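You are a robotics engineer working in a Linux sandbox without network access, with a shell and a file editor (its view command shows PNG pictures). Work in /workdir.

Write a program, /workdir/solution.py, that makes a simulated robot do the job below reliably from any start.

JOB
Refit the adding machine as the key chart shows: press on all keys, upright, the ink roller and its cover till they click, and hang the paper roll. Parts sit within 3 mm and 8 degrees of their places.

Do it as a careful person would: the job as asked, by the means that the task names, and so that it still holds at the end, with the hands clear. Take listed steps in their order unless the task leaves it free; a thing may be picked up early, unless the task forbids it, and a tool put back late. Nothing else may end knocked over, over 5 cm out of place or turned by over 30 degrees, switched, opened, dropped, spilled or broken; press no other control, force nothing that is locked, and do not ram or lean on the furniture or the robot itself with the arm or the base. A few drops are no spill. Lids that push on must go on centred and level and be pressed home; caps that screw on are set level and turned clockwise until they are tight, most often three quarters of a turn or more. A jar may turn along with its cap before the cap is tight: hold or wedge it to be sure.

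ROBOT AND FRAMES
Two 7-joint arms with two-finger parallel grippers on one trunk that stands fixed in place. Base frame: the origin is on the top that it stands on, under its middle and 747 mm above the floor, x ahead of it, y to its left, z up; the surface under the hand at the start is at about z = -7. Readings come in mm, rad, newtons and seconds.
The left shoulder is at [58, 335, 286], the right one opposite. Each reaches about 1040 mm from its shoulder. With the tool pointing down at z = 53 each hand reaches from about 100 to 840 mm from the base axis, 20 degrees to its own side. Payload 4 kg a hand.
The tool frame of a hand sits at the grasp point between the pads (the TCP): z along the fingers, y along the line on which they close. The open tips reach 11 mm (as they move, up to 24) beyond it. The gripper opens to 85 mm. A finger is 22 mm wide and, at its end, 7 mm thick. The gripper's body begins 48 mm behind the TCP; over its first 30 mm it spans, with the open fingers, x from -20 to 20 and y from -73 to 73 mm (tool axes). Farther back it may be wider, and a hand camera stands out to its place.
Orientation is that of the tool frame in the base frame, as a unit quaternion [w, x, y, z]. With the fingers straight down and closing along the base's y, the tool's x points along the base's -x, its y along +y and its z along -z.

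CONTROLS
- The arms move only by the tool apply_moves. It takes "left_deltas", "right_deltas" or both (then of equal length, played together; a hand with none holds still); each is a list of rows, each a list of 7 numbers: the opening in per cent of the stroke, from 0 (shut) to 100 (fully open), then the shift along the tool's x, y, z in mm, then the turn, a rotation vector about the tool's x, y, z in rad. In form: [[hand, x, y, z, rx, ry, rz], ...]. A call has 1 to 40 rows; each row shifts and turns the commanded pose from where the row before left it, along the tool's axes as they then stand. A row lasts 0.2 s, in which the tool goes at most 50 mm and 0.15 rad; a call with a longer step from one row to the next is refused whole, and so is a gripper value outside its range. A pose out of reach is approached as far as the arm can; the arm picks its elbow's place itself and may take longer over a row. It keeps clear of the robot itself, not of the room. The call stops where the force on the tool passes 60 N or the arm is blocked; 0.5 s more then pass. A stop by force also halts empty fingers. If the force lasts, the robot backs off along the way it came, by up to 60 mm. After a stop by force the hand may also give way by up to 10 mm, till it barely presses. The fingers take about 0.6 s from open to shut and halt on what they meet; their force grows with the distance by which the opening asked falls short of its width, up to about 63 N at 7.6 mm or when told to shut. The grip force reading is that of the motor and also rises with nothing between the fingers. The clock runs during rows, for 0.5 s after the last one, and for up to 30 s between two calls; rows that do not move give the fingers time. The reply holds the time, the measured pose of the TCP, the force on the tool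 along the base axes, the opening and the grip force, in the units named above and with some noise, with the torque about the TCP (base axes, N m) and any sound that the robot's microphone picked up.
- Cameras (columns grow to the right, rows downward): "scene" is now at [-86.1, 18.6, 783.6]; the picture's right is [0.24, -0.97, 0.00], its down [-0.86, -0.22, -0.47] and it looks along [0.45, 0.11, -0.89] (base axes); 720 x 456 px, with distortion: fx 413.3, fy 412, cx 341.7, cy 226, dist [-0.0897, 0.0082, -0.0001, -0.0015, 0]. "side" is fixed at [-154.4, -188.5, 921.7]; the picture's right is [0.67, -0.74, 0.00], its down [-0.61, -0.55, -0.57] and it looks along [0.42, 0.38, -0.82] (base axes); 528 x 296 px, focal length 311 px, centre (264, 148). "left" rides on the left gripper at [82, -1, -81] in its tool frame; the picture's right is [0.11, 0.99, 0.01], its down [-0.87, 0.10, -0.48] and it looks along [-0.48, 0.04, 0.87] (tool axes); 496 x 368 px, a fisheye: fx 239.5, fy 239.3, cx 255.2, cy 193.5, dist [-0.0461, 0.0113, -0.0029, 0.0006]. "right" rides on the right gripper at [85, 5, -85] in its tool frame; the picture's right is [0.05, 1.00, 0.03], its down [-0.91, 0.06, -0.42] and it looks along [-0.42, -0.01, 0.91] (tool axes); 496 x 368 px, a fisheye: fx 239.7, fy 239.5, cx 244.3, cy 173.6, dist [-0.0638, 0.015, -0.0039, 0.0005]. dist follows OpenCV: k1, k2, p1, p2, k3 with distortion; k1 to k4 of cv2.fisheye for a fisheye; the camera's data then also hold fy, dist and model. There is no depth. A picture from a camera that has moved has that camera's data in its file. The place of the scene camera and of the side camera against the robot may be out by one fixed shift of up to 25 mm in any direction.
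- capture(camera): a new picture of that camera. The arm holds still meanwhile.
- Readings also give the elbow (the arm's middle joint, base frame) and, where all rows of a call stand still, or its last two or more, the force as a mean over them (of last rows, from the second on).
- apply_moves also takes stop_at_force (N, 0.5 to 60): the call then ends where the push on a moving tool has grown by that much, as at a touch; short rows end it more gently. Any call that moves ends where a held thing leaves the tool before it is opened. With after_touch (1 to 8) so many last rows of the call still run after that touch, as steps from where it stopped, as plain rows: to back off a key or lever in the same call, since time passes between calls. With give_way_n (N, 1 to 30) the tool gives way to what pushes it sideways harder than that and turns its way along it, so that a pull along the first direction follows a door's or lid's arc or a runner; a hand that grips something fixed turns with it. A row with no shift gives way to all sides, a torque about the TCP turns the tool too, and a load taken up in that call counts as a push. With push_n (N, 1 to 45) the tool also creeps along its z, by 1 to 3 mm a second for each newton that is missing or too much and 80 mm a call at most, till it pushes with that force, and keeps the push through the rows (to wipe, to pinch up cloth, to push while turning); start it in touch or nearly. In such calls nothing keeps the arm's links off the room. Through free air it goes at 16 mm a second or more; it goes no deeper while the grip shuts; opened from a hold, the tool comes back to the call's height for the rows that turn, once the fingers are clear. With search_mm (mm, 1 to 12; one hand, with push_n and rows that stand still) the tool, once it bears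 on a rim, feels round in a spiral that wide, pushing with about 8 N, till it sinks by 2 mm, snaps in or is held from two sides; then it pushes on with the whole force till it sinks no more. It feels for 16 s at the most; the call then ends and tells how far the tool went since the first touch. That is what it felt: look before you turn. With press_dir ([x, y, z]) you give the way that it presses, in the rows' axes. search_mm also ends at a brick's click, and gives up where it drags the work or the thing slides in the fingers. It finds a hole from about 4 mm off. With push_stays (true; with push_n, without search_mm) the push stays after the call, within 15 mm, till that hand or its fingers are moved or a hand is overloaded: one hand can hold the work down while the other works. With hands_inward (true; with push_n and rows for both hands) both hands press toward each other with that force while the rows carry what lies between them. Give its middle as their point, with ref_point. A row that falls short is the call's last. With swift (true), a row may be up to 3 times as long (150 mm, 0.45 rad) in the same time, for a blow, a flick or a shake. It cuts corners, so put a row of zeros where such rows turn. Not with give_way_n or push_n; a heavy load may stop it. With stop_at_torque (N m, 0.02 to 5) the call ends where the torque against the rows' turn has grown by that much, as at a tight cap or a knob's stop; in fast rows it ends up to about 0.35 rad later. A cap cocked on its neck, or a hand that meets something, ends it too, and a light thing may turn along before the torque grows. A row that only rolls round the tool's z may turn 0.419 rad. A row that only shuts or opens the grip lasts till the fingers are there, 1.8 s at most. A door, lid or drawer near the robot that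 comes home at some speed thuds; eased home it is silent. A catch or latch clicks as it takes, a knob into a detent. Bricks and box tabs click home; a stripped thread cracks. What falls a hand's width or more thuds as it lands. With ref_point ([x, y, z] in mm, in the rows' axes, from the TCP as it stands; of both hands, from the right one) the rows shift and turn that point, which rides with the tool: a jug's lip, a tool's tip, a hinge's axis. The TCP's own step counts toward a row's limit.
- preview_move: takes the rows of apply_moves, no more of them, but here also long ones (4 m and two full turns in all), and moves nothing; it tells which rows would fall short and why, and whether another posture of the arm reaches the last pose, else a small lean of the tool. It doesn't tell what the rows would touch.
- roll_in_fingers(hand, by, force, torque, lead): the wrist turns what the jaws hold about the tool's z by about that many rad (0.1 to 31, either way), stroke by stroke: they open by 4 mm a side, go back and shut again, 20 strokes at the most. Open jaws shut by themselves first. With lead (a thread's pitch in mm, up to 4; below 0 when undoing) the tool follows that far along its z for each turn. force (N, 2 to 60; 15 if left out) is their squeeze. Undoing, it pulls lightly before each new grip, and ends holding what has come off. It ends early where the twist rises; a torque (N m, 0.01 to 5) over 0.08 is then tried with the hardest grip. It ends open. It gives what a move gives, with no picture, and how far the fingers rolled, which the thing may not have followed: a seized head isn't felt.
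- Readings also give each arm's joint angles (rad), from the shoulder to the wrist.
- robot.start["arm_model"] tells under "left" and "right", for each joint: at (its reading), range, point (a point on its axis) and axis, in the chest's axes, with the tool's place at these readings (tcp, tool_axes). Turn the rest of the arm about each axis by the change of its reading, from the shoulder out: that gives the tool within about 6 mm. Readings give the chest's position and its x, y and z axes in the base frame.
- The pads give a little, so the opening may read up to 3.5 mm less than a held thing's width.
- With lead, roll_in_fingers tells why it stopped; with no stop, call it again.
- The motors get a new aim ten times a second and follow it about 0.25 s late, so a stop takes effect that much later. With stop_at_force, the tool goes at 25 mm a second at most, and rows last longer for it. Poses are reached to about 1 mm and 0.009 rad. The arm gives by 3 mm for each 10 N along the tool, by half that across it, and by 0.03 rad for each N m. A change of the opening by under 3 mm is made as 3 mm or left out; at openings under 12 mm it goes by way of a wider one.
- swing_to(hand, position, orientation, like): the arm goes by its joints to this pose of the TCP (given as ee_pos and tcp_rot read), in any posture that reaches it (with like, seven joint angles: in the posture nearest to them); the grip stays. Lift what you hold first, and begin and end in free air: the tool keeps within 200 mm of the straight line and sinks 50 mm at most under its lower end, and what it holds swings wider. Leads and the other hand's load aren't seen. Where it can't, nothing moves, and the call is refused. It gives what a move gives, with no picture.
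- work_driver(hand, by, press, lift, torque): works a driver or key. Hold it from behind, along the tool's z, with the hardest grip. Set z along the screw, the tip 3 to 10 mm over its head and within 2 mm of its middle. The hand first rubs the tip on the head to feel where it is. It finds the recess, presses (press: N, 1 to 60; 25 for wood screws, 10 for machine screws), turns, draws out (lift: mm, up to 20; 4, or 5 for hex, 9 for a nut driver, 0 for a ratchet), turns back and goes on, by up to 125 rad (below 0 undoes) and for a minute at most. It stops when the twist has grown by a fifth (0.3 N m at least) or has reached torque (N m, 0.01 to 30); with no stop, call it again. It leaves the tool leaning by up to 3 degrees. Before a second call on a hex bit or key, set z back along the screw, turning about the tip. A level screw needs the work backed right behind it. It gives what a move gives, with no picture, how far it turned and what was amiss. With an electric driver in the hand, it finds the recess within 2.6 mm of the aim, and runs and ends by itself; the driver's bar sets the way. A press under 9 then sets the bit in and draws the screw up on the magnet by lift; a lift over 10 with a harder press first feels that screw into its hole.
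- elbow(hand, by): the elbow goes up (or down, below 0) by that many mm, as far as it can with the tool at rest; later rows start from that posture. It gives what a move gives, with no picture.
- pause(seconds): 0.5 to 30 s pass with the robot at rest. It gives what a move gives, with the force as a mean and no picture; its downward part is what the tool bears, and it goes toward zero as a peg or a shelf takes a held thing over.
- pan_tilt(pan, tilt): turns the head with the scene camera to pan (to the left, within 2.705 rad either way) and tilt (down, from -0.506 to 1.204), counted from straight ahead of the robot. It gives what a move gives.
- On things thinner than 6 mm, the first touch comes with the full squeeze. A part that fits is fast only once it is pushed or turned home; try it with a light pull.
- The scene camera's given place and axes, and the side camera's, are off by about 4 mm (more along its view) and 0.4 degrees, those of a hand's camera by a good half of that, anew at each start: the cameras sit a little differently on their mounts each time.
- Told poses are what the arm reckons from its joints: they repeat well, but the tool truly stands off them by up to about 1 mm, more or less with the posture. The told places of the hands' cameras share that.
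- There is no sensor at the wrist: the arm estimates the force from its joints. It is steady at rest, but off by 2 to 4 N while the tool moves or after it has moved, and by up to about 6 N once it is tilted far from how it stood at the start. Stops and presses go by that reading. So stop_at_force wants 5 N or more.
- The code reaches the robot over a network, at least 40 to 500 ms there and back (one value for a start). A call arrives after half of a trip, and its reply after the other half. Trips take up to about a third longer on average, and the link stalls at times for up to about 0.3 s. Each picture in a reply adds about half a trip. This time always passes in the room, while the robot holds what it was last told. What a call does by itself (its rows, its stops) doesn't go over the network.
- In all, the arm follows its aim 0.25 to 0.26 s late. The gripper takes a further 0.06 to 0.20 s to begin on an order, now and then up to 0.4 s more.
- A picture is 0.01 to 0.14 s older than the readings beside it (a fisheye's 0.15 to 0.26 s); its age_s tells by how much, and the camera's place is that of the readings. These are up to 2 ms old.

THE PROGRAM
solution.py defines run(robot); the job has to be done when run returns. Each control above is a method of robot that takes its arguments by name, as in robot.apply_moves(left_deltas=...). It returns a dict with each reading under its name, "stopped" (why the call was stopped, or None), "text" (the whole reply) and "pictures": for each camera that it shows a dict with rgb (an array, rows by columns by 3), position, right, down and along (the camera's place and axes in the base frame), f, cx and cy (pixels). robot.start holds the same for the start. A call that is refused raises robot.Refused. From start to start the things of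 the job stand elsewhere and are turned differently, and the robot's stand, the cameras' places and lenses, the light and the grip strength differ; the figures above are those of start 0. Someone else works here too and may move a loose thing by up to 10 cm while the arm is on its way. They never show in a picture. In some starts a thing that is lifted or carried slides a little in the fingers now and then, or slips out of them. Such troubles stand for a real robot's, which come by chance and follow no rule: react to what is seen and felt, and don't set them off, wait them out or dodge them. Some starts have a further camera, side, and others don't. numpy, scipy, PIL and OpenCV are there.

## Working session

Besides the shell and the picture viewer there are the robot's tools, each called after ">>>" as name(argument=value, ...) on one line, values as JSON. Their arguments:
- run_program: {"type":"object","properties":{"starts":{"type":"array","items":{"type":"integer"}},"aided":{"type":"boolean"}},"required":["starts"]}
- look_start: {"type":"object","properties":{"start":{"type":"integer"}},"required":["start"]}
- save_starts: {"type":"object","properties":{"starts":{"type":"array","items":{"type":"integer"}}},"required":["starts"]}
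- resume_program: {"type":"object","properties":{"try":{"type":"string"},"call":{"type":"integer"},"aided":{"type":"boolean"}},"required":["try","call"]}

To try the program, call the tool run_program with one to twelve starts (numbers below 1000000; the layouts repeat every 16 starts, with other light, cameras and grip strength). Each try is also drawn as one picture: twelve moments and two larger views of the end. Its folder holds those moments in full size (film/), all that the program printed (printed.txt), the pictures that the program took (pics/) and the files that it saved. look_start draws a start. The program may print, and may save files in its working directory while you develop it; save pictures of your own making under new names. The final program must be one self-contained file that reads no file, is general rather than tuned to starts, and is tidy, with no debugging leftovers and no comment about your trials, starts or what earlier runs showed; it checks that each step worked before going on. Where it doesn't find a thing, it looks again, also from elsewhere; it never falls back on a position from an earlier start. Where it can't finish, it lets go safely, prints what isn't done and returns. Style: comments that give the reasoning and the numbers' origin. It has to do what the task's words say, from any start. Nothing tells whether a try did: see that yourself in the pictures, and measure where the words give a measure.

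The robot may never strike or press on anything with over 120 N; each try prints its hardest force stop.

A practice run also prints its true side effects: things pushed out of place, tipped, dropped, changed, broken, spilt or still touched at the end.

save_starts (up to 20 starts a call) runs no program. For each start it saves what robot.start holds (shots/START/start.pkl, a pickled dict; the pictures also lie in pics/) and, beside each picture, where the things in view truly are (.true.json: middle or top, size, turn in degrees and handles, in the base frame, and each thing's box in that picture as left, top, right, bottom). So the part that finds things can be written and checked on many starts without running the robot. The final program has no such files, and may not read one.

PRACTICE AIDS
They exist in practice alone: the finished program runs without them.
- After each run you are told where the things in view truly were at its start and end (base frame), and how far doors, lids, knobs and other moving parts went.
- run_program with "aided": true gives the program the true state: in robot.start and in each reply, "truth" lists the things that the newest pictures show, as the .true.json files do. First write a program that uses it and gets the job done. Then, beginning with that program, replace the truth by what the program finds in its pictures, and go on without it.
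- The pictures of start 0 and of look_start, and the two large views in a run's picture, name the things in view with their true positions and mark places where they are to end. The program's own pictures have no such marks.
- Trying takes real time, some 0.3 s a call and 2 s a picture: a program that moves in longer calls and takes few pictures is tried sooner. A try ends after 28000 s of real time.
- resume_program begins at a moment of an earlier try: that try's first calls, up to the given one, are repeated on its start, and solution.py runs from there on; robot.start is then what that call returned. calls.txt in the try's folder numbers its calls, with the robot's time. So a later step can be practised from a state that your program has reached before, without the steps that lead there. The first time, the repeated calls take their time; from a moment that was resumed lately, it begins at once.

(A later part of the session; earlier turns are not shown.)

```bash
cd /workdir; mkdir -p src; cat > src/a_base.py <<'EOF'
import itertools
import math

import cv2
import numpy as np
from scipy.ndimage import gaussian_filter1d
from scipy.optimize import least_squares, linear_sum_assignment
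from scipy.spatial.transform import Rotation

# ----------------------------------------------------------------------------
# Geometry. Lengths are in mm, angles in rad, poses are 4 x 4 matrices.
# ----------------------------------------------------------------------------
X, Y, Z = np.eye(3)
DEG = math.pi / 180
FINGERS_DOWN = np.diag([1.0, -1.0, -1.0])   # tool axes: camera toward +x, fingers down


def turn(vector):
    return cv2.Rodrigues(np.asarray(vector, float))[0]


def turn_of(matrix):
    return Rotation.from_matrix(matrix).as_rotvec()


def pose(position=(0, 0, 0), rotation=np.eye(3)):
    result = np.eye(4)
    result[:3, :3], result[:3, 3] = rotation, position
    return result


def inverse(frame):
    return pose(-frame[:3, :3].T @ frame[:3, 3], frame[:3, :3].T)


def place(frame, points):
    """Points given in a frame, expressed in that frame's parent."""
    return np.asarray(points, float) @ frame[:3, :3].T + frame[:3, 3]


def shifted(frame, shift):
    return pose(frame[:3, 3] + shift, frame[:3, :3])


def norm(vectors):
    return np.linalg.norm(vectors, axis=-1)


def unit(vectors):
    return vectors / (norm(vectors)[..., None] + 1e-12)


def wrap(angle):
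    return (angle + math.pi) % (2 * math.pi) - math.pi


def heading(vector):
    return math.atan2(vector[1], vector[0])


def angle_about(axis, start, end):
    return math.atan2(np.cross(start, end) @ axis, start @ end)


def swing_between(start, end):
    """The shortest rotation vector that takes one unit vector to another."""
    axis = np.cross(start, end)
    if norm(axis) < 1e-6 and start @ end < 0:
        return math.pi * unit(np.cross(start, [1.0, 0.3, 0.1]))
    return unit(axis) * math.atan2(norm(axis), start @ end)


def gap_between(a, b):
    """Distance and angle between two poses."""
    return norm(a[:3, 3] - b[:3, 3]), norm(turn_of(a[:3, :3].T @ b[:3, :3]))


class Setback(Exception):
    """A step did not work; the caller may look again and retry."""


# ----------------------------------------------------------------------------
# Pictures
# ----------------------------------------------------------------------------
class View:
    """One picture with its lens and the pose of its camera."""

    def __init__(self, picture):
        self.rgb = np.asarray(picture["rgb"], np.float32)
        axes = np.column_stack([picture["right"], picture["down"], picture["along"]])
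        self.camera = pose(picture["position"], Rotation.from_matrix(axes).as_matrix())
        self.focal = np.array([picture["f"], picture.get("fy", picture["f"])])
        self.centre = np.array([picture["cx"], picture["cy"]])
        self.dist = np.array(picture.get("dist", np.zeros(5)), float)
        self.fisheye = picture.get("model") == "fisheye"
        self.tool = None    # pose and finger gap of the hand that carries the camera
        self.gap = None

    @property
    def eye(self):
        return self.camera[:3, 3]

    def project(self, points):
        q = (np.asarray(points, float) - self.eye) @ self.camera[:3, :3]
        k = self.dist
        if self.fisheye:
            r = np.hypot(q[..., 0], q[..., 1]) + 1e-9
            angle = np.arctan2(r, q[..., 2])
            flat = q[..., :2] * (angle * self._stretch(angle) / r)[..., None]
        else:
            x, y = np.moveaxis(np.clip(q[..., :2] / np.maximum(q[..., 2:], 1), -1.5, 1.5), -1, 0)
            r2 = x * x + y * y
            gain = 1 + r2 * (k[0] + r2 * (k[1] + r2 * k[4]))
            flat = np.stack([x * gain + 2 * k[2] * x * y + k[3] * (r2 + 2 * x * x),
                             y * gain + 2 * k[3] * x * y + k[2] * (r2 + 2 * y * y)], -1)
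        return flat * self.focal + self.centre

    def _stretch(self, angle):
        a2, k = angle * angle, self.dist
        return 1 + a2 * (k[0] + a2 * (k[1] + a2 * (k[2] + a2 * k[3])))

    def rays(self, pixels):
        flat = (np.asarray(pixels, float) - self.centre) / self.focal
        if self.fisheye:
            angle = radius = norm(flat)[..., None] + 1e-9
            for _ in range(7):
                angle = radius / self._stretch(angle)
            q = np.concatenate([flat * np.sin(angle) / radius, np.cos(angle)], -1)
        else:
            flat = cv2.undistortPoints(flat.reshape(-1, 1, 2), np.eye(3), self.dist).reshape(flat.shape)
            q = unit(np.concatenate([flat, np.ones_like(flat[..., :1])], -1))
        return q @ self.camera[:3, :3].T

    def sample(self, points):
        """The colours seen at an array (rows, columns, 3) of points."""
        pixels = self.project(points).astype(np.float32)
        return cv2.remap(self.rgb, pixels[..., 0], pixels[..., 1], cv2.INTER_CUBIC,
                         borderMode=cv2.BORDER_REPLICATE)


def plane_grid(frame, width, height, step):
    """Points of a frame's x-y plane, laid out as a picture with x right and y up."""
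    across = (np.arange(width) - (width - 1) / 2) * step
    up = ((height - 1) / 2 - np.arange(height)) * step
    return frame[:3, 3] + across[None, :, None] * frame[:3, 0] + up[:, None, None] * frame[:3, 1]
EOF
cat > src/b_arm.py <<'EOF'


# ----------------------------------------------------------------------------
# Arms
# ----------------------------------------------------------------------------
STROKE = 85.0


class Arm:
    """One arm with its gripper and hand camera."""

    def __init__(self, robot, side):
        self.robot, self.side = robot, side
        self.reply = robot.start
        model = robot.start["arm_model"][side]
        joints = np.array(model["point"]) + robot.start["chest position"]
        self.shoulder = np.array([joints[0, 0], joints[0, 1], joints[1, 2]])
        self.upper, self.fore = norm(joints[3] - joints[1]), norm(joints[5] - joints[3])
        self.hand = norm(np.array(model["tcp"]) - model["point"][5])
        self.sense = np.sign(model["axis"][0][2])   # the arms count their twists oppositely
        self.limits = np.array(model["range"])
        self.aim = self.tool
        self.opening = STROKE
        self.heard = []
        self.told_mount = inverse(self.tool) @ View(self._picture()).camera
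        self.mount = self.told_mount

    @property
    def tool(self):
        w, x, y, z = self.reply[self.side + "_tcp_rot"]
        return pose(self.reply[self.side + "_ee_pos"], Rotation.from_quat([x, y, z, w]).as_matrix())

    @property
    def force(self):
        return np.array(self.reply[self.side + "_contact_force"])

    @property
    def gap(self):
        return self.reply[self.side + "_finger_gap"]

    @property
    def joints(self):
        return np.array(self.reply[self.side + "_joint angles"])

    def _picture(self):
        return self.robot.capture(camera=self.side)["pictures"][self.side]

    def _take(self, reply):
        self.reply = reply
        if reply.get("heard"):
            self.heard.append(str(reply["heard"]))

    def rest(self, seconds=0.5):
        self._take(self.robot.pause(seconds=seconds))

    def look(self):
        view = View(self._picture())
        view.tool, view.gap = view.camera @ inverse(self.told_mount), self.gap
        view.camera = view.tool @ self.mount
        return view

    def posture(self, tool):
        """Joint angles and elbow for a tool pose with the elbow straight up, or None."""
        reach = tool[:3, 3] - self.hand * tool[:3, 2] - self.shoulder
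        length = norm(reach)
        bend = (length ** 2 - self.upper ** 2 - self.fore ** 2) / (2 * self.upper * self.fore)
        if not math.cos(self.limits[3, 1] - 0.02) < bend < math.cos(0.45):
            return None
        normal = turn(Z * heading(reach)) @ Y
        lift = math.acos((self.upper + self.fore * bend) / length)
        upper = turn(-normal * lift) @ unit(reach)
        fore = unit(reach - self.upper * upper)
        hinge = unit(np.cross(fore, tool[:3, 2]))
        angles = np.array([self.sense * heading(reach), angle_about(normal, Z, upper), 0, math.acos(bend),
                           -self.sense * angle_about(fore, normal, hinge), angle_about(hinge, fore, tool[:3, 2]),
                           -self.sense * angle_about(tool[:3, 2], -hinge, tool[:3, 1])])
        return angles, self.shoulder + self.upper * upper

    def polar(self, tool):
        """Bearing, radius, height, lean (two numbers) and roll of a pose, as seen from the shoulder."""
        offset = tool[:3, 3] - self.shoulder
        rotation = turn(-Z * heading(offset)) @ tool[:3, :3]
        lean = swing_between(-Z, rotation[:, 2])
        roll = heading(turn(-lean) @ rotation[:, 0])
        return np.array([heading(offset), norm(offset[:2]), tool[2, 3], lean[0], lean[1], roll])

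    def from_polar(self, values):
        bearing, radius, height, lean_x, lean_y, roll = values
        outward = turn(Z * bearing)
        position = self.shoulder * [1, 1, 0] + radius * outward[:, 0] + height * Z
        return pose(position, outward @ turn([lean_x, lean_y, 0]) @ turn(Z * roll) @ FINGERS_DOWN)

    def rows(self, poses, step=45.0, swing=0.14):
        rows, at = [], self.aim
        for goal in poses:
            shift, rotation = goal[:3, 3] - at[:3, 3], turn_of(at[:3, :3].T @ goal[:3, :3])
            count = max(1, math.ceil(max(norm(shift) / step, norm(rotation) / swing)))
            for index in range(count):
                axes = at[:3, :3] @ turn(rotation * index / count)
                rows.append([100 * self.opening / STROKE, *(shift @ axes / count), *(rotation / count)])
            at = goal
        return [[float(value) for value in row] for row in rows]

    def move(self, poses, step=45.0, settle=3, **options):
        rows = self.rows(list(poses) + [poses[-1]] * settle, step)
        for first in range(0, len(rows), 40):
            self._take(self.robot.apply_moves(**{self.side + "_deltas": rows[first:first + 40]}, **options))
            if self.reply["stopped"]:
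                self.aim = self.tool
                return False
        self.aim = poses[-1]
        return True

    def route(self, goal, height):
        start, end = self.polar(self.aim), self.polar(goal)
        twist = self.sense * self.joints[6]
        start[5] = twist + wrap(start[5] - twist)
        high = max(height, min(start[2], end[2]))
        start[2], end[2] = max(high, start[2]), max(high, end[2])
        change = end - start
        length = math.hypot(change[0] * max(start[1], end[1]), change[1], change[2])
        count = max(1, math.ceil(max(length / 42, (abs(change[0] + change[5]) + norm(change[3:5])) / 0.13)))
        return [self.from_polar(start + change * k / count) for k in range(count + 1)] + [goal]

    def grip(self, opening):
        self.opening = opening
        self.move([self.aim], settle=2)
EOF
cat > collect.py <<'EOF'

import pickle, time, sys
def run(robot):
    sys.stdout=open('log.txt','w'); np.set_printoptions(precision=2,suppress=True,linewidth=200)
    L,R=Arm(robot,'left'),Arm(robot,'right'); data=[]
    T={t['name']:t for t in robot.start['truth']}
    def snap(a,tag):
        side=a if isinstance(a,str) else a.side
        r=robot.capture(camera=side)
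        for t in r['truth']: T[t['name']]=t
        data.append(dict(tag=tag,side=side,pic=r['pictures'][side],gap=None if isinstance(a,str) else a.gap,truth=r['truth']))
    def go(a,g,h=130):
        t=time.time(); ok=a.move(a.route(g,h)); e=gap_between(a.tool,g); q=a.posture(g)
        print(a.side,g[:3,3],'err %.1f %.3f'%e,'q',a.joints,'mine',None if q is None else q[0],a.reply[a.side+'_elbow'],a.reply['stopped'],'rt %.1f'%(time.time()-t), 'BAD' if e[0]>2.5 or e[1]>.02 else '')
        if e[0]>2.5 or e[1]>.02: print(a.reply['text'][:400]); a.aim=a.tool
    def camera_over(a,p,height,chi,lean=0,ahead=25):
        best=None
        b=heading(p-a.shoulder)
        for ln in np.arange(lean,0.8,0.1):
            Rm=turn(Z*b)@turn(Y*ln)@turn(Z*chi)@FINGERS_DOWN
            g=pose(p+Rm@np.array([-85+ahead,0,85-height]),Rm)
            if a.posture(g) is not None and g[2,3]>p[2]+40: return g
    park={L:L.from_polar([.3,300,330,0,0,-2.6]),R:R.from_polar([-.1,300,330,0,0,2.6])}
    go(L,park[L],300); go(R,park[R],300)
    robot.pan_tilt(pan=0.12,tilt=1.05); robot.pause(seconds=.5); snap('scene','scene')
    m=T['adding machine']; s=m['size'][1]/267; M=pose([m['centre'][0],m['centre'][1],m['foot_top_z'][0]],turn(Z*m['yaw']*DEG))
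    z0=m['foot_top_z'][0]
    for a,sg in((L,-1),(R,1)):
        for phi,r in ([(.3,400),(-.1,400),(-.1,270),(.35,270),(.8,270)] if a is L else [(.0,280),(.4,330),(.8,280)]):
            go(a,a.from_polar([phi,r,165,0,0,sg*math.pi/2+(0.5*sg)])); snap(a,'survey')
        go(a,a.from_polar([sg*1.2,300,110,0,0,sg*2.0]))
        for g in (85,50,19,0):
            a.grip(g); a.rest(); snap(a,'fingers')
        a.grip(85)
        kb=place(M,[0,-55*s,38*s])
        for chi,ln in [(sg*2.8,0),(sg*1.5,0),(sg*2.8,.4),(sg*.3,0),(-sg*1.4,0)]:
            g=camera_over(a,kb,175,chi,ln,ahead=45)
            if g is not None and g[0,3]<450 and g[2,3]>z0+105: go(a,g); snap(a,'machine')
        p=place(M,[0,-2*s,0]); g=pose(p+Z*110,turn(Z*(heading(p-a.shoulder)+sg*2.6))@FINGERS_DOWN)
        if a.posture(g) is not None:
            a.opening=19; go(a,g); snap(a,'hover'); a.move([shifted(g,-Z*25)]); snap(a,'hover')
            a.move([shifted(g,-Z*60)],step=2,settle=0,stop_at_force=8); a.rest(); print('touch',a.tool[:3,3],a.force)
            a.move([shifted(a.aim,-Z*2)]); print('touch2',a.tool[:3,3],a.force); data.append(dict(tag='touch',side=a.side,tool=a.tool)); a.move([g])
        a.opening=85
        items=[t for n,t in T.items() if n!='adding machine' and (t['centre'][1]>100)==(a is L)]
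        items.sort(key=lambda t:heading(np.array(t['centre'])-a.shoulder))
        for t in items:
            p=np.array(t['centre'])+Z*t['size'][2]/2
            for ahead,hh in((10,140),(80,135)):
                g=camera_over(a,p,hh+(30 if a is R else 0),sg*2.5,ahead=ahead)
                if g is not None and (norm(g[:2,3]-M[:2,3])>190 or g[2,3]>z0+110):
                    rows=a.rows(a.route(g,100)[::-3][::-1],500,3)
                    pv=robot.preview_move(**{a.side+'_deltas':rows})
                    if 'every row' not in pv['text']: print('preview',t['name'],g[:3,3],pv['text']); continue
                    go(a,g,100 if ahead==10 else 0); snap(a,t['name'])
        go(a,park[a],150)
    pickle.dump(dict(data=data,truth=T,mount={a.side:a.told_mount for a in(L,R)},start={k:v for k,v in robot.start.items() if k!='pictures'}),open('data.pkl','wb'))
    sys.stdout.flush()
EOF
cat src/a_base.py src/b_arm.py collect.py > solution.py
```

```text
(no output)
```

>>> run_program(starts=[13,5], aided=true)

```text
start 13: the program ran to its end; ended at 231 s after 164 calls; force stops 0; side effects: none; picture: runs/006_start13/film.png
truly, at the start (base frame, mm): adding machine middle [335.0, 70.0, 35.0], turned -95.0 degrees; paper roll middle [400.0, -254.0, 25.0], turned 84.0 degrees; seven keycap middle [356.0, 281.0, 9.0], turned -98.0 degrees; eight keycap middle [227.0, 400.0, 1.0], turned -147.0 degrees; nine keycap middle [245.0, 265.0, 7.0], turned -38.0 degrees; divide keycap middle [353.0, 224.0, 9.0], turned 3.0 degrees; clear keycap middle [471.0, 313.0, 9.0], turned -28.0 degrees; four keycap middle [322.0, 401.0, 9.0], turned -44.0 degrees; five keycap middle [288.0, -302.0, 9.0], turned 134.0 degrees; six keycap middle [307.0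, 243.0, 9.0], turned -78.0 degrees; times keycap middle [241.0, 207.0, 5.0], turned -145.0 degrees; minus keycap middle [188.0, -305.0, 1.0], turned 91.0 degrees; one keycap middle [149.0, 231.0, 1.0], turned 105.0 degrees; two keycap middle [146.0, -323.0, 1.0], turned -35.0 degrees; three keycap middle [311.0, 288.0, 9.0], turned -70.0 degrees; plus keycap middle [212.0, -204.0, 9.0], turned -59.0 degrees
truly, at the end (base frame, mm): adding machine middle [335.0, 70.0, 35.0], turned -95.0 degrees; paper roll middle [400.0, -254.0, 25.0], turned 84.0 degrees; seven keycap middle [356.0, 281.0, 9.0], turned -98.0 degrees; eight keycap middle [227.0, 400.0, 1.0], turned -147.0 degrees; nine keycap middle [245.0, 265.0, 7.0], turned -38.0 degrees; divide keycap middle [353.0, 224.0, 9.0], turned 3.0 degrees; clear keycap middle [471.0, 313.0, 9.0], turned -28.0 degrees; four keycap middle [322.0, 401.0, 9.0], turned -44.0 degrees; five keycap middle [288.0, -302.0, 9.0], turned 134.0 degrees; six keycap middle [307.0, 243.0, 9.0], turned -78.0 degrees; times keycap middle [241.0, 207.0, 5.0], turned -145.0 degrees; minus keycap middle [188.0, -305.0, 1.0], turned 91.0 degrees; one keycap middle [149.0, 231.0, 1.0], turned 105.0 degrees; two keycap middle [146.0, -323.0, 1.0], turned -35.0 degrees; three keycap middle [311.0, 288.0, 9.0], turned -70.0 degrees; plus keycap middle [212.0, -204.0, 9.0], turned -59.0 degrees

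start 5: the program ran to its end; ended at 274 s after 174 calls; force stops 0; side effects: none; picture: runs/006_start5/film.png
truly, at the start (base frame, mm): adding machine middle [311.0, 122.0, 39.0], turned -89.0 degrees; paper roll middle [406.0, -201.0, 30.0], turned -90.0 degrees; seven keycap middle [287.0, 388.0, 13.0], turned 176.0 degrees; eight keycap middle [105.0, 398.0, 5.0], turned 167.0 degrees; nine keycap middle [284.0, 437.0, 13.0], turned -139.0 degrees; divide keycap middle [286.0, -227.0, 13.0], turned -83.0 degrees; clear keycap middle [418.0, 427.0, 13.0], turned -19.0 degrees; four keycap middle [204.0, 456.0, 13.0], turned 141.0 degrees; five keycap middle [229.0, 373.0, 13.0], turned -67.0 degrees; six keycap middle [117.0, 273.0, 5.0], turned 2.0 degrees; times keycap middle [332.0, 423.0, 13.0], turned 93.0 degrees; minus keycap middle [289.0, 336.0, 13.0], turned 8.0 degrees; one keycap middle [234.0, 425.0, 13.0], turned -126.0 degrees; two keycap middle [151.0, -251.0, 5.0], turned -2.0 degrees; three keycap middle [249.0, -263.0, 13.0], turned 83.0 degrees; plus keycap middle [214.0, -159.0, 13.0], turned 66.0 degrees
truly, at the end (base frame, mm): adding machine middle [311.0, 122.0, 39.0], turned -89.0 degrees; paper roll middle [406.0, -201.0, 30.0], turned -90.0 degrees; seven keycap middle [287.0, 388.0, 13.0], turned 176.0 degrees; eight keycap middle [105.0, 398.0, 5.0], turned 167.0 degrees; nine keycap middle [284.0, 437.0, 13.0], turned -139.0 degrees; divide keycap middle [286.0, -227.0, 13.0], turned -83.0 degrees; clear keycap middle [418.0, 427.0, 13.0], turned -19.0 degrees; four keycap middle [204.0, 456.0, 13.0], turned 141.0 degrees; five keycap middle [229.0, 373.0, 13.0], turned -67.0 degrees; six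 keycap middle [117.0, 273.0, 5.0], turned 2.0 degrees; times keycap middle [332.0, 423.0, 13.0], turned 93.0 degrees; minus keycap middle [289.0, 336.0, 13.0], turned 8.0 degrees; one keycap middle [234.0, 425.0, 13.0], turned -126.0 degrees; two keycap middle [151.0, -251.0, 5.0], turned -2.0 degrees; three keycap middle [249.0, -263.0, 13.0], turned 83.0 degrees; plus keycap middle [214.0, -159.0, 13.0], turned 66.0 degrees
```

```bash
cd /workdir; ls runs; grep -hE "BAD|preview|touch|stopped" runs/*_start13/log.txt runs/*_start5/log.txt | cut -c1-330; head -12 runs/*_start5/log.txt | cut -c1-220
```

```text
003_start0
004_start0
005_start0
006_start13
006_start5
touch [333.7  70.1  64.8] [-1.8  0.7 -0.8]
touch2 [333.7  70.   64.8] [-2.6  1.   3.4]
right [242.12  87.66 122.14] err 2.6 0.003 q [ 1.29  0.56  0.19  1.75 -0.14  0.84 -1.36] mine [ 1.16  0.56  0.    1.75  0.    0.83 -1.49] [129.0, -114.9, 641.2] None rt 1.7 BAD
touch [333.   70.4  65.1] [ 1.1 -0.7  2.1]
touch2 [333.1  70.   65.1] [ 0.6 -1.5  6.4]
touch [310.4 121.8  70. ] [-0.6  1.3  1.6]
touch2 [310.4 121.7  69.9] [-1.6  1.7  6.8]
left [464.25 486.05  75.5 ] err 2.5 0.007 q [-0.34  0.6   0.04  1.86 -0.03  0.68  2.63] mine [-0.37  0.6   0.    1.87  0.    0.67  2.6 ] [282.8, 415.0, 631.9] None rt 1.3 BAD
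touch [308.1 123.1  70. ] [-1.1  0.4  2.3]
touch2 [308.  123.2  69.9] [-1.9 -0.7  5.8]
left [346.5  418.56 330.  ] err 0.7 0.007 q [-0.14 -0.02  0.16  1.81  0.01  1.35  2.59] mine [-0.3  -0.02  0.    1.8  -0.    1.36  2.6 ] [50.0, 334.1, 707.0] None rt 4.9 
right [ 358.4  -360.05  330.  ] err 0.6 0.005 q [ 0.25 -0.03  0.35  1.81  0.01  1.36  2.6 ] mine [-0.1  -0.02  0.    1.8   0.    1.36  2.6 ] [52.9, -338.1, 707.0] None rt 1.8 
left [442.03 448.11 165.  ] err 0.3 0.003 q [-0.15  0.39  0.2   1.88 -0.1   0.88  2.17] mine [-0.3   0.39  0.    1.88  0.    0.88  2.07] [217.0, 359.9, 675.0] None rt 1.3 
left [457.9  289.97 165.  ] err 0.7 0.004 q [ 0.14  0.39  0.06  1.88 -0.03  0.88  2.1 ] mine [ 0.1   0.39  0.    1.88 -0.    0.88  2.07] [218.0, 312.0, 674.9] None rt 1.2 
left [328.55 302.94 165.  ] err 0.8 0.004 q [ 0.13  0.13  0.04  2.25 -0.01  0.76  2.08] mine [0.1  0.13 0.   2.26 0.   0.76 2.07] [115.0, 328.0, 703.0] None rt 1.2 
left [313.53 422.48 165.  ] err 0.8 0.002 q [-0.14  0.13  0.24  2.26 -0.04  0.76  2.13] mine [-0.35  0.13  0.    2.26  0.    0.76  2.07] [112.9, 343.2, 703.0] None rt 1.2 
left [248.01 523.59 165.  ] err 0.9 0.006 q [-0.4   0.13  0.45  2.27 -0.07  0.77  2.17] mine [-0.8   0.13  0.    2.26 -0.    0.76  2.07] [109.1, 358.2, 703.1] None rt 1.2 
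left [168.61  50.29 110.  ] err 1.9 0.006 q [ 0.91  0.34 -0.35  2.25  0.2   0.58  1.79] mine [1.2  0.32 0.   2.26 0.   0.56 2.  ] [150.0, 224.0, 683.0] None rt 2.2 
left [290.28 102.6  126.85] err 1.9 0.005 q [ 0.44  0.35 -0.41  2.15  0.22  0.68  2.62] mine [ 0.78  0.32  0.    2.17 -0.    0.66  2.84] [192.0, 275.0, 682.0] None rt 1.4 
left [282.02 150.31 126.85] err 1.8 0.006 q [ 0.56  0.25 -0.13  2.27  0.05  0.62  1.59] mine [0.68 0.25 0.   2.28 0.   0.61 1.64] [151.0, 278.9, 693.9] None rt 1.9 
left [312.16  79.15 105.07] err 1.2 0.004 q [ 0.54  0.7  -0.39  1.7   0.24  1.19  2.59] mine [0.79 0.66 0.   1.72 0.01 1.16 2.82] [295.9, 197.2, 607.9] None rt 2.2 
left [237.35 157.02 126.85] err 1.7 0.004 q [ 0.88  0.18  0.13  2.38 -0.04  0.59  0.4 ] mine [0.77 0.18 0.   2.38 0.   0.58 0.35] [112.0, 275.9, 699.9] None rt 2.9 
```

>>> run_program(starts=[0,1,2,3,6,9,10,12], aided=true)

```text
start 0: the program ran to its end; ended at 223 s after 178 calls; force stops 0; side effects: none; picture: runs/007_start0/film.png
truly, at the start (base frame, mm): adding machine middle [323.0, 135.0, 34.0], turned -141.0 degrees; paper roll middle [419.0, -117.0, 24.0], turned 82.0 degrees; seven keycap middle [381.0, 437.0, 9.0], turned 175.0 degrees; eight keycap middle [166.0, 446.0, 0.0], turned -132.0 degrees; nine keycap middle [282.0, 348.0, 9.0], turned -67.0 degrees; divide keycap middle [295.0, 423.0, 9.0], turned -65.0 degrees; clear keycap middle [182.0, 372.0, 0.0], turned -63.0 degrees; four keycap middle [232.0, 440.0, 0.0], turned 97.0 degrees; five keycap middle [162.0, -116.0, 0.0], turned -4.0 degrees; six keycap middle [360.0, 379.0, 9.0], turned 167.0 degrees; times keycap middle [230.0, -216.0, 8.0], turned 133.0 degrees; minus keycap middle [356.0, 479.0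, 9.0], turned -160.0 degrees; one keycap middle [228.0, 379.0, 0.0], turned -23.0 degrees; two keycap middle [148.0, -175.0, 0.0], turned 46.0 degrees; three keycap middle [470.0, 349.0, 9.0], turned -22.0 degrees; plus keycap middle [501.0, 497.0, 9.0], turned 141.0 degrees
truly, at the end (base frame, mm): adding machine middle [323.0, 135.0, 34.0], turned -141.0 degrees; paper roll middle [419.0, -117.0, 24.0], turned 82.0 degrees; seven keycap middle [381.0, 437.0, 9.0], turned 175.0 degrees; eight keycap middle [166.0, 446.0, 0.0], turned -132.0 degrees; nine keycap middle [282.0, 348.0, 9.0], turned -67.0 degrees; divide keycap middle [295.0, 423.0, 9.0], turned -65.0 degrees; clear keycap middle [182.0, 372.0, 0.0], turned -63.0 degrees; four keycap middle [232.0, 440.0, 0.0], turned 97.0 degrees; five keycap middle [162.0, -116.0, 0.0], turned -4.0 degrees; six keycap middle [360.0, 379.0, 9.0], turned 167.0 degrees; times keycap middle [230.0, -216.0, 8.0], turned 133.0 degrees; minus keycap middle [356.0, 479.0, 9.0], turned -160.0 degrees; one keycap middle [228.0, 379.0, 0.0], turned -23.0 degrees; two keycap middle [148.0, -175.0, 0.0], turned 46.0 degrees; three keycap middle [470.0, 349.0, 9.0], turned -22.0 degrees; plus keycap middle [501.0, 497.0, 9.0], turned 141.0 degrees

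start 1: the program ran to its end; ended at 222 s after 176 calls; force stops 0; side effects: none; picture: runs/007_start1/film.png
truly, at the start (base frame, mm): adding machine middle [389.0, 101.0, 33.0], turned 163.0 degrees; paper roll middle [395.0, -189.0, 24.0], turned 87.0 degrees; seven keycap middle [377.0, 429.0, 9.0], turned 48.0 degrees; eight keycap middle [427.0, 377.0, 9.0], turned 112.0 degrees; nine keycap middle [269.0, 357.0, 9.0], turned 107.0 degrees; divide keycap middle [181.0, 292.0, 1.0], turned -15.0 degrees; clear keycap middle [431.0, 423.0, 9.0], turned -5.0 degrees; four keycap middle [211.0, 481.0, 1.0], turned -117.0 degrees; five keycap middle [165.0, -138.0, 1.0], turned -145.0 degrees; six keycap middle [252.0, 336.0, 6.0], turned -146.0 degrees; times keycap middle [204.0, 438.0, 1.0], turned -26.0 degrees; minus keycap middle [167.0, -234.0, 1.0], turned 144.0 degrees; one keycap middle [315.0, 382.0, 9.0], turned 135.0 degrees; two keycap middle [146.0, -177.0, 1.0], turned -66.0 degrees; three keycap middle [317.0, 448.0, 9.0], turned 18.0 degrees; plus keycap middle [278.0, -120.0, 9.0], turned 162.0 degrees
truly, at the end (base frame, mm): adding machine middle [389.0, 101.0, 33.0], turned 163.0 degrees; paper roll middle [395.0, -189.0, 24.0], turned 87.0 degrees; seven keycap middle [377.0, 429.0, 9.0], turned 48.0 degrees; eight keycap middle [427.0, 377.0, 9.0], turned 112.0 degrees; nine keycap middle [269.0, 357.0, 9.0], turned 107.0 degrees; divide keycap middle [181.0, 292.0, 1.0], turned -15.0 degrees; clear keycap middle [431.0, 423.0, 9.0], turned -5.0 degrees; four keycap middle [211.0, 481.0, 1.0], turned -117.0 degrees; five keycap middle [165.0, -138.0, 1.0], turned -145.0 degrees; six keycap middle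 [252.0, 336.0, 6.0], turned -146.0 degrees; times keycap middle [204.0, 438.0, 1.0], turned -26.0 degrees; minus keycap middle [167.0, -234.0, 1.0], turned 144.0 degrees; one keycap middle [315.0, 382.0, 9.0], turned 135.0 degrees; two keycap middle [146.0, -177.0, 1.0], turned -66.0 degrees; three keycap middle [317.0, 448.0, 9.0], turned 18.0 degrees; plus keycap middle [278.0, -120.0, 9.0], turned 162.0 degrees

start 2: the program ran to its end; ended at 183 s after 166 calls; force stops 0; side effects: none; picture: runs/007_start2/film.png
truly, at the start (base frame, mm): adding machine middle [365.0, 98.0, 31.0], turned -91.0 degrees; paper roll middle [434.0, -232.0, 22.0], turned 90.0 degrees; seven keycap middle [308.0, -343.0, 7.0], turned 11.0 degrees; eight keycap middle [463.0, 240.0, 8.0], turned 157.0 degrees; nine keycap middle [316.0, 348.0, 8.0], turned -172.0 degrees; divide keycap middle [156.0, 410.0, 0.0], turned 69.0 degrees; clear keycap middle [161.0, 269.0, 0.0], turned 102.0 degrees; four keycap middle [331.0, 307.0, 8.0], turned -146.0 degrees; five keycap middle [205.0, -193.0, 0.0], turned -162.0 degrees; six keycap middle [211.0, 279.0, 0.0], turned 46.0 degrees; times keycap middle [196.0, 338.0, 0.0], turned 33.0 degrees; minus keycap middle [174.0, -243.0, 0.0], turned -98.0 degrees; one keycap middle [152.0, 318.0, 0.0], turned -146.0 degrees; two keycap middle [281.0, 270.0, 8.0], turned -180.0 degrees; three keycap middle [258.0, 467.0, 6.0], turned 48.0 degrees; plus keycap middle [327.0, -203.0, 7.0], turned -177.0 degrees
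truly, at the end (base frame, mm): adding machine middle [365.0, 98.0, 31.0], turned -91.0 degrees; paper roll middle [434.0, -232.0, 22.0], turned 90.0 degrees; seven keycap middle [308.0, -343.0, 7.0], turned 11.0 degrees; eight keycap middle [463.0, 240.0, 8.0], turned 157.0 degrees; nine keycap middle [316.0, 348.0, 8.0], turned -172.0 degrees; divide keycap middle [156.0, 410.0, 0.0], turned 69.0 degrees; clear keycap middle [161.0, 269.0, 0.0], turned 102.0 degrees; four keycap middle [331.0, 307.0, 8.0], turned -146.0 degrees; five keycap middle [205.0, -193.0, 0.0], turned -162.0 degrees; six keycap middle [211.0, 279.0, 0.0], turned 46.0 degrees; times keycap middle [196.0, 338.0, 0.0], turned 33.0 degrees; minus keycap middle [174.0, -243.0, 0.0], turned -98.0 degrees; one keycap middle [152.0, 318.0, 0.0], turned -146.0 degrees; two keycap middle [281.0, 270.0, 8.0], turned -180.0 degrees; three keycap middle [258.0, 467.0, 6.0], turned 48.0 degrees; plus keycap middle [327.0, -203.0, 7.0], turned -177.0 degrees

start 3: the program ran to its end; ended at 266 s after 170 calls; force stops 0; side effects: none; picture: runs/007_start3/film.png
truly, at the start (base frame, mm): adding machine middle [336.0, 84.0, 39.0], turned -117.0 degrees; paper roll middle [346.0, -245.0, 29.0], turned 77.0 degrees; seven keycap middle [358.0, 385.0, 12.0], turned 98.0 degrees; eight keycap middle [205.0, 403.0, 4.0], turned 95.0 degrees; nine keycap middle [223.0, 332.0, 4.0], turned -130.0 degrees; divide keycap middle [446.0, 223.0, 12.0], turned -177.0 degrees; clear keycap middle [250.0, 415.0, 4.0], turned -107.0 degrees; four keycap middle [305.0, 357.0, 12.0], turned -94.0 degrees; five keycap middle [127.0, -276.0, 10.0], turned 53.0 degrees; six keycap middle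 [190.0, 251.0, 4.0], turned -10.0 degrees; times keycap middle [296.0, 330.0, 12.0], turned 6.0 degrees; minus keycap middle [118.0, -229.0, 4.0], turned -102.0 degrees; one keycap middle [272.0, 261.0, 12.0], turned 151.0 degrees; two keycap middle [118.0, -188.0, 4.0], turned -93.0 degrees; three keycap middle [514.0, 390.0, 12.0], turned -127.0 degrees; plus keycap middle [469.0, 357.0, 12.0], turned 164.0 degrees
truly, at the end (base frame, mm): adding machine middle [336.0, 84.0, 39.0], turned -117.0 degrees; paper roll middle [346.0, -245.0, 29.0], turned 77.0 degrees; seven keycap middle [358.0, 385.0, 12.0], turned 98.0 degrees; eight keycap middle [205.0, 403.0, 4.0], turned 95.0 degrees; nine keycap middle [223.0, 332.0, 4.0], turned -130.0 degrees; divide keycap middle [446.0, 223.0, 12.0], turned -177.0 degrees; clear keycap middle [250.0, 415.0, 4.0], turned -107.0 degrees; four keycap middle [305.0, 357.0, 12.0], turned -94.0 degrees; five keycap middle [127.0, -276.0, 10.0], turned 53.0 degrees; six keycap middle [190.0, 251.0, 4.0], turned -10.0 degrees; times keycap middle [296.0, 330.0, 12.0], turned 6.0 degrees; minus keycap middle [118.0, -229.0, 4.0], turned -102.0 degrees; one keycap middle [272.0, 261.0, 12.0], turned 151.0 degrees; two keycap middle [118.0, -188.0, 4.0], turned -93.0 degrees; three keycap middle [514.0, 390.0, 12.0], turned -127.0 degrees; plus keycap middle [469.0, 357.0, 12.0], turned 164.0 degrees

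start 6: the program ran to its end; ended at 226 s after 174 calls; force stops 0; side effects: none; picture: runs/007_start6/film.png
truly, at the start (base frame, mm): adding machine middle [332.0, 93.0, 34.0], turned -91.0 degrees; paper roll middle [430.0, -182.0, 24.0], turned 85.0 degrees; seven keycap middle [406.0, 267.0, 1.0], turned -178.0 degrees; eight keycap middle [158.0, 322.0, 1.0], turned 149.0 degrees; nine keycap middle [201.0, 291.0, 1.0], turned 149.0 degrees; divide keycap middle [195.0, 410.0, 1.0], turned 127.0 degrees; clear keycap middle [236.0, 265.0, 4.0], turned 85.0 degrees; four keycap middle [184.0, 366.0, 1.0], turned -88.0 degrees; five keycap middle [169.0, -184.0, 1.0], turned -143.0 degrees; six keycap middle [336.0, -159.0, 9.0], turned 148.0 degrees; times keycap middle [268.0, -295.0, 9.0], turned -128.0 degrees; minus keycap middle [338.0, 381.0, 9.0], turned -69.0 degrees; one keycap middle [164.0, 274.0, 1.0], turned 94.0 degrees; two keycap middle [310.0, 416.0, 9.0], turned -140.0 degrees; three keycap middle [445.0, 384.0, 9.0], turned -144.0 degrees; plus keycap middle [361.0, -232.0, 9.0], turned -20.0 degrees
truly, at the end (base frame, mm): adding machine middle [332.0, 93.0, 34.0], turned -91.0 degrees; paper roll middle [430.0, -182.0, 24.0], turned 85.0 degrees; seven keycap middle [349.0, 229.0, 1.0], turned -177.0 degrees; eight keycap middle [158.0, 322.0, 1.0], turned 149.0 degrees; nine keycap middle [201.0, 291.0, 1.0], turned 149.0 degrees; divide keycap middle [195.0, 410.0, 1.0], turned 127.0 degrees; clear keycap middle [236.0, 265.0, 4.0], turned 85.0 degrees; four keycap middle [184.0, 366.0, 1.0], turned -88.0 degrees; five keycap middle [169.0, -184.0, 1.0], turned -143.0 degrees; six keycap middle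 [336.0, -159.0, 9.0], turned 148.0 degrees; times keycap middle [268.0, -295.0, 9.0], turned -128.0 degrees; minus keycap middle [338.0, 381.0, 9.0], turned -69.0 degrees; one keycap middle [164.0, 274.0, 1.0], turned 94.0 degrees; two keycap middle [310.0, 416.0, 9.0], turned -140.0 degrees; three keycap middle [445.0, 384.0, 9.0], turned -144.0 degrees; plus keycap middle [361.0, -232.0, 9.0], turned -20.0 degrees

start 9: the program ran to its end; ended at 235 s after 174 calls; force stops 0; side effects: none; picture: runs/007_start9/film.png
truly, at the start (base frame, mm): adding machine middle [261.0, 178.0, 33.0], turned -17.0 degrees; paper roll middle [428.0, -104.0, 24.0], turned 90.0 degrees; seven keycap middle [349.0, 459.0, 7.0], turned -18.0 degrees; eight keycap middle [309.0, 472.0, 7.0], turned 63.0 degrees; nine keycap middle [252.0, 467.0, 7.0], turned 175.0 degrees; divide keycap middle [199.0, 387.0, 0.0], turned -144.0 degrees; clear keycap middle [137.0, 400.0, 0.0], turned 16.0 degrees; four keycap middle [123.0, 520.0, 0.0], turned 104.0 degrees; five keycap middle [178.0, -182.0, 0.0], turned -135.0 degrees; six keycap middle [279.0, 389.0, 7.0], turned -57.0 degrees; times keycap middle [176.0, 493.0, 0.0], turned -178.0 degrees; minus keycap middle [180.0, -138.0, 0.0], turned -36.0 degrees; one keycap middle [134.0, 360.0, 0.0], turned 26.0 degrees; two keycap middle [222.0, -171.0, 3.0], turned 108.0 degrees; three keycap middle [429.0, 372.0, 7.0], turned 106.0 degrees; plus keycap middle [326.0, -61.0, 8.0], turned -149.0 degrees
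truly, at the end (base frame, mm): adding machine middle [261.0, 178.0, 33.0], turned -17.0 degrees; paper roll middle [428.0, -104.0, 24.0], turned 90.0 degrees; seven keycap middle [349.0, 459.0, 7.0], turned -18.0 degrees; eight keycap middle [309.0, 472.0, 7.0], turned 63.0 degrees; nine keycap middle [252.0, 467.0, 7.0], turned 175.0 degrees; divide keycap middle [158.0, 438.0, 0.0], turned -147.0 degrees; clear keycap middle [137.0, 400.0, 0.0], turned 16.0 degrees; four keycap middle [123.0, 520.0, 0.0], turned 104.0 degrees; five keycap middle [178.0, -182.0, 0.0], turned -135.0 degrees; six keycap middle [279.0, 389.0, 7.0], turned -57.0 degrees; times keycap middle [176.0, 493.0, 0.0], turned -178.0 degrees; minus keycap middle [180.0, -138.0, 0.0], turned -36.0 degrees; one keycap middle [134.0, 360.0, 0.0], turned 26.0 degrees; two keycap middle [222.0, -171.0, 3.0], turned 108.0 degrees; three keycap middle [429.0, 372.0, 7.0], turned 106.0 degrees; plus keycap middle [326.0, -61.0, 8.0], turned -149.0 degrees

start 10: the program ran to its end; ended at 198 s after 167 calls; force stops 0; side effects: none; picture: runs/007_start10/film.png
truly, at the start (base frame, mm): adding machine middle [429.0, 154.0, 33.0], turned -180.0 degrees; paper roll middle [454.0, -126.0, 24.0], turned 85.0 degrees; seven keycap middle [396.0, 365.0, 9.0], turned -179.0 degrees; eight keycap middle [200.0, 539.0, 1.0], turned -41.0 degrees; nine keycap middle [247.0, 473.0, 9.0], turned 90.0 degrees; divide keycap middle [159.0, 330.0, 1.0], turned 165.0 degrees; clear keycap middle [188.0, 489.0, 1.0], turned 122.0 degrees; four keycap middle [407.0, 433.0, 9.0], turned 164.0 degrees; five keycap middle [289.0, -225.0, 9.0], turned 154.0 degrees; six keycap middle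 [256.0, 370.0, 9.0], turned 4.0 degrees; times keycap middle [191.0, 396.0, 1.0], turned 112.0 degrees; minus keycap middle [315.0, 433.0, 9.0], turned 10.0 degrees; one keycap middle [321.0, -155.0, 9.0], turned 102.0 degrees; two keycap middle [192.0, -163.0, 1.0], turned 109.0 degrees; three keycap middle [289.0, 513.0, 9.0], turned 78.0 degrees; plus keycap middle [330.0, -59.0, 9.0], turned -27.0 degrees
truly, at the end (base frame, mm): adding machine middle [429.0, 154.0, 33.0], turned -180.0 degrees; paper roll middle [454.0, -126.0, 24.0], turned 85.0 degrees; seven keycap middle [396.0, 365.0, 9.0], turned -179.0 degrees; eight keycap middle [200.0, 539.0, 1.0], turned -41.0 degrees; nine keycap middle [247.0, 473.0, 9.0], turned 90.0 degrees; divide keycap middle [159.0, 330.0, 1.0], turned 165.0 degrees; clear keycap middle [188.0, 489.0, 1.0], turned 122.0 degrees; four keycap middle [407.0, 433.0, 9.0], turned 164.0 degrees; five keycap middle [289.0, -225.0, 9.0], turned 154.0 degrees; six keycap middle [256.0, 370.0, 9.0], turned 4.0 degrees; times keycap middle [191.0, 396.0, 1.0], turned 112.0 degrees; minus keycap middle [315.0, 433.0, 9.0], turned 10.0 degrees; one keycap middle [321.0, -155.0, 9.0], turned 102.0 degrees; two keycap middle [192.0, -163.0, 1.0], turned 109.0 degrees; three keycap middle [289.0, 513.0, 9.0], turned 78.0 degrees; plus keycap middle [330.0, -59.0, 9.0], turned -27.0 degrees

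start 12: the program ran to its end; ended at 208 s after 167 calls; force stops 0; side effects: none; picture: runs/007_start12/film.png
truly, at the start (base frame, mm): adding machine middle [300.0, 67.0, 30.0], turned 62.0 degrees; paper roll middle [352.0, -199.0, 22.0], turned 84.0 degrees; seven keycap middle [420.0, 455.0, 7.0], turned 161.0 degrees; eight keycap middle [279.0, 306.0, 7.0], turned 9.0 degrees; nine keycap middle [228.0, 358.0, 7.0], turned -143.0 degrees; divide keycap middle [137.0, 393.0, -1.0], turned -88.0 degrees; clear keycap middle [254.0, -157.0, 7.0], turned -68.0 degrees; four keycap middle [326.0, 422.0, 7.0], turned -100.0 degrees; five keycap middle [149.0, -188.0, -1.0], turned -31.0 degrees; six keycap middle [408.0, 318.0, 7.0], turned 15.0 degrees; times keycap middle [159.0, 482.0, -1.0], turned 47.0 degrees; minus keycap middle [224.0, 287.0, 7.0], turned 87.0 degrees; one keycap middle [205.0, 485.0, -1.0], turned 125.0 degrees; two keycap middle [147.0, -243.0, -1.0], turned 84.0 degrees; three keycap middle [267.0, 379.0, 7.0], turned -145.0 degrees; plus keycap middle [262.0, -117.0, -1.0], turned 83.0 degrees
truly, at the end (base frame, mm): adding machine middle [300.0, 67.0, 30.0], turned 62.0 degrees; paper roll middle [352.0, -199.0, 22.0], turned 84.0 degrees; seven keycap middle [420.0, 455.0, 7.0], turned 161.0 degrees; eight keycap middle [279.0, 306.0, 7.0], turned 9.0 degrees; nine keycap middle [228.0, 358.0, 7.0], turned -143.0 degrees; divide keycap middle [137.0, 393.0, -1.0], turned -88.0 degrees; clear keycap middle [254.0, -157.0, 7.0], turned -68.0 degrees; four keycap middle [326.0, 422.0, 7.0], turned -100.0 degrees; five keycap middle [149.0, -188.0, -1.0], turned -31.0 degrees; six keycap middle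 [408.0, 318.0, 7.0], turned 15.0 degrees; times keycap middle [159.0, 482.0, -1.0], turned 47.0 degrees; minus keycap middle [224.0, 287.0, 7.0], turned 87.0 degrees; one keycap middle [205.0, 485.0, -1.0], turned 125.0 degrees; two keycap middle [147.0, -243.0, -1.0], turned 84.0 degrees; three keycap middle [267.0, 379.0, 7.0], turned -145.0 degrees; plus keycap middle [262.0, -117.0, -1.0], turned 83.0 degrees
```

```bash
cd /workdir; grep -E "preview|stopped|short" runs/007_*/log.txt | cut -c1-330
```

```text
runs/007_start2/log.txt:left [287.2  300.67  55.73] err 49.6 0.074 q [ 2.46 -1.35  1.23  2.41  1.02  1.64  1.09] mine [0.15 0.44 0.   2.44 0.05 0.36 2.63] [382.8, 581.9, 383.1] stopped in row 7 (left hand): the arm was blocked (forearm on something outside); the commanded pose is now the measured one rt 1.0 BAD
runs/007_start2/log.txt:left [350.74 297.59  70.  ] err 50.2 0.103 q [ 2.46 -1.36  1.26  2.33  1.11  1.66  1.1 ] mine [0.11 0.42 0.   2.33 0.   0.39 2.65] [383.9, 582.2, 380.9] stopped in row 7 (left hand): the arm was blocked (forearm on something outside); the commanded pose is now the measured one rt 1.0 BAD
runs/007_start2/log.txt:left [179.64 317.42  48.96] err 196.0 0.299 q [ 2.46 -1.44  1.46  2.09  1.2   1.67  1.28] mine [0.12 0.6  0.   2.44 0.01 0.6  2.5 ] [389.9, 583.9, 348.9] stopped in row 7 (left hand): the arm was blocked (upper arm on something outside); the commanded pose is now the measured one rt 0.9 BAD
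runs/007_start2/log.txt:left [394.66 346.65  70.  ] err 80.4 0.234 q [ 2.48 -1.36  1.4   2.07  1.12  1.68  1.26] mine [-0.05  0.48  0.    2.2  -0.    0.47  2.63] [390.9, 573.1, 379.1] stopped in row 3 (left hand): the arm was blocked (upper arm on something outside); the commanded pose is now the measured one rt 0.9 BAD
runs/007_start2/log.txt:left [335.24 309.64  65.  ] err 47.8 0.191 q [ 2.45 -1.36  1.4   2.14  1.15  1.65  1.21] mine [ 0.07  0.42  0.    2.38 -0.    0.34  2.51] [383.2, 584.1, 378.0] stopped in row 4 (left hand): the arm was blocked (upper arm on something outside); the commanded pose is now the measured one rt 0.6 BAD
runs/007_start2/log.txt:left [263.06 386.9   48.97] err 151.5 0.268 q [ 2.44 -1.35  1.37  2.15  1.12  1.65  1.21] mine [-0.22  0.49  0.    2.42  0.08  0.44  2.59] [380.2, 584.0, 386.0] stopped in row 3 (left hand): the arm was blocked (upper arm on something outside); the commanded pose is now the measured one rt 0.6 BAD
runs/007_start2/log.txt:left [214.4  342.08  53.58] err 146.3 0.297 q [ 2.45 -1.35  1.38  2.2   1.11  1.63  1.18] mine [-0.07  0.48  0.    2.5   0.01  0.47  2.5 ] [380.2, 584.0, 386.0] stopped in row 3 (left hand): the arm was blocked (upper arm on something outside); the commanded pose is now the measured one rt 0.6 BAD
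runs/007_start2/log.txt:left [372.79 396.99  70.  ] err 126.0 0.331 q [ 2.44 -1.34  1.36  2.19  1.1   1.63  1.19] mine [-0.21  0.46  0.    2.24 -0.    0.44  2.64] [379.0, 584.1, 389.9] stopped in row 3 (left hand): the arm was blocked (upper arm on something outside); the commanded pose is now the measured one rt 0.7 BAD
runs/007_start2/log.txt:left [319.79 351.27  65.  ] err 81.8 0.318 q [ 2.44 -1.33  1.36  2.23  1.12  1.61  1.15] mine [-0.08  0.4   0.    2.43  0.    0.31  2.51] [379.0, 584.1, 389.9] stopped in row 3 (left hand): the arm was blocked (upper arm on something outside); the commanded pose is now the measured one rt 0.8 BAD
runs/007_start2/log.txt:left [281.91 538.09  68.  ] err 268.8 0.834 q [ 2.44 -1.32  1.35  2.23  1.11  1.61  1.16] mine [-0.75  0.44  0.    2.29 -0.    0.41  2.65] [377.0, 583.9, 395.9] stopped in row 3 (left hand): the arm was blocked (upper arm on something outside); the commanded pose is now the measured one rt 0.6 BAD
runs/007_start2/log.txt:left [259.59 471.74  63.  ] err 212.6 0.834 q [ 2.44 -1.32  1.35  2.24  1.11  1.6   1.15] mine [-0.62  0.39  0.    2.48 -0.    0.27  2.51] [377.1, 584.1, 397.0] stopped in row 3 (left hand): the arm was blocked (upper arm on something outside); the commanded pose is now the measured one rt 0.7 BAD
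runs/007_start2/log.txt:left [180.98 489.15  48.97] err 266.9 0.922 q [ 2.44 -1.31  1.35  2.24  1.11  1.6   1.15] mine [-0.87  0.48  0.    2.45  0.09  0.41  2.59] [376.1, 584.0, 398.2] stopped in row 3 (left hand): the arm was blocked (upper arm on something outside); the commanded pose is now the measured one rt 0.7 BAD
runs/007_start2/log.txt:left [171.89 427.11  51.49] err 221.9 0.953 q [ 2.44 -1.31  1.35  2.25  1.1   1.6   1.15] mine [-0.7   0.54  0.    2.43  0.01  0.57  2.5 ] [375.9, 583.9, 399.0] stopped in row 3 (left hand): the arm was blocked (upper arm on something outside); the commanded pose is now the measured one rt 0.7 BAD
runs/007_start2/log.txt:left [346.4  418.66 330.  ] err 225.9 0.450 q [ 2.41 -1.21  1.24  2.18  0.96  1.65  1.2 ] mine [-0.3  -0.02  0.    1.8   0.    1.35  2.6 ] [358.2, 584.1, 438.9] stopped in row 4 (left hand): the arm was blocked (forearm on something outside); the commanded pose is now the measured one rt 0.8 BAD
```

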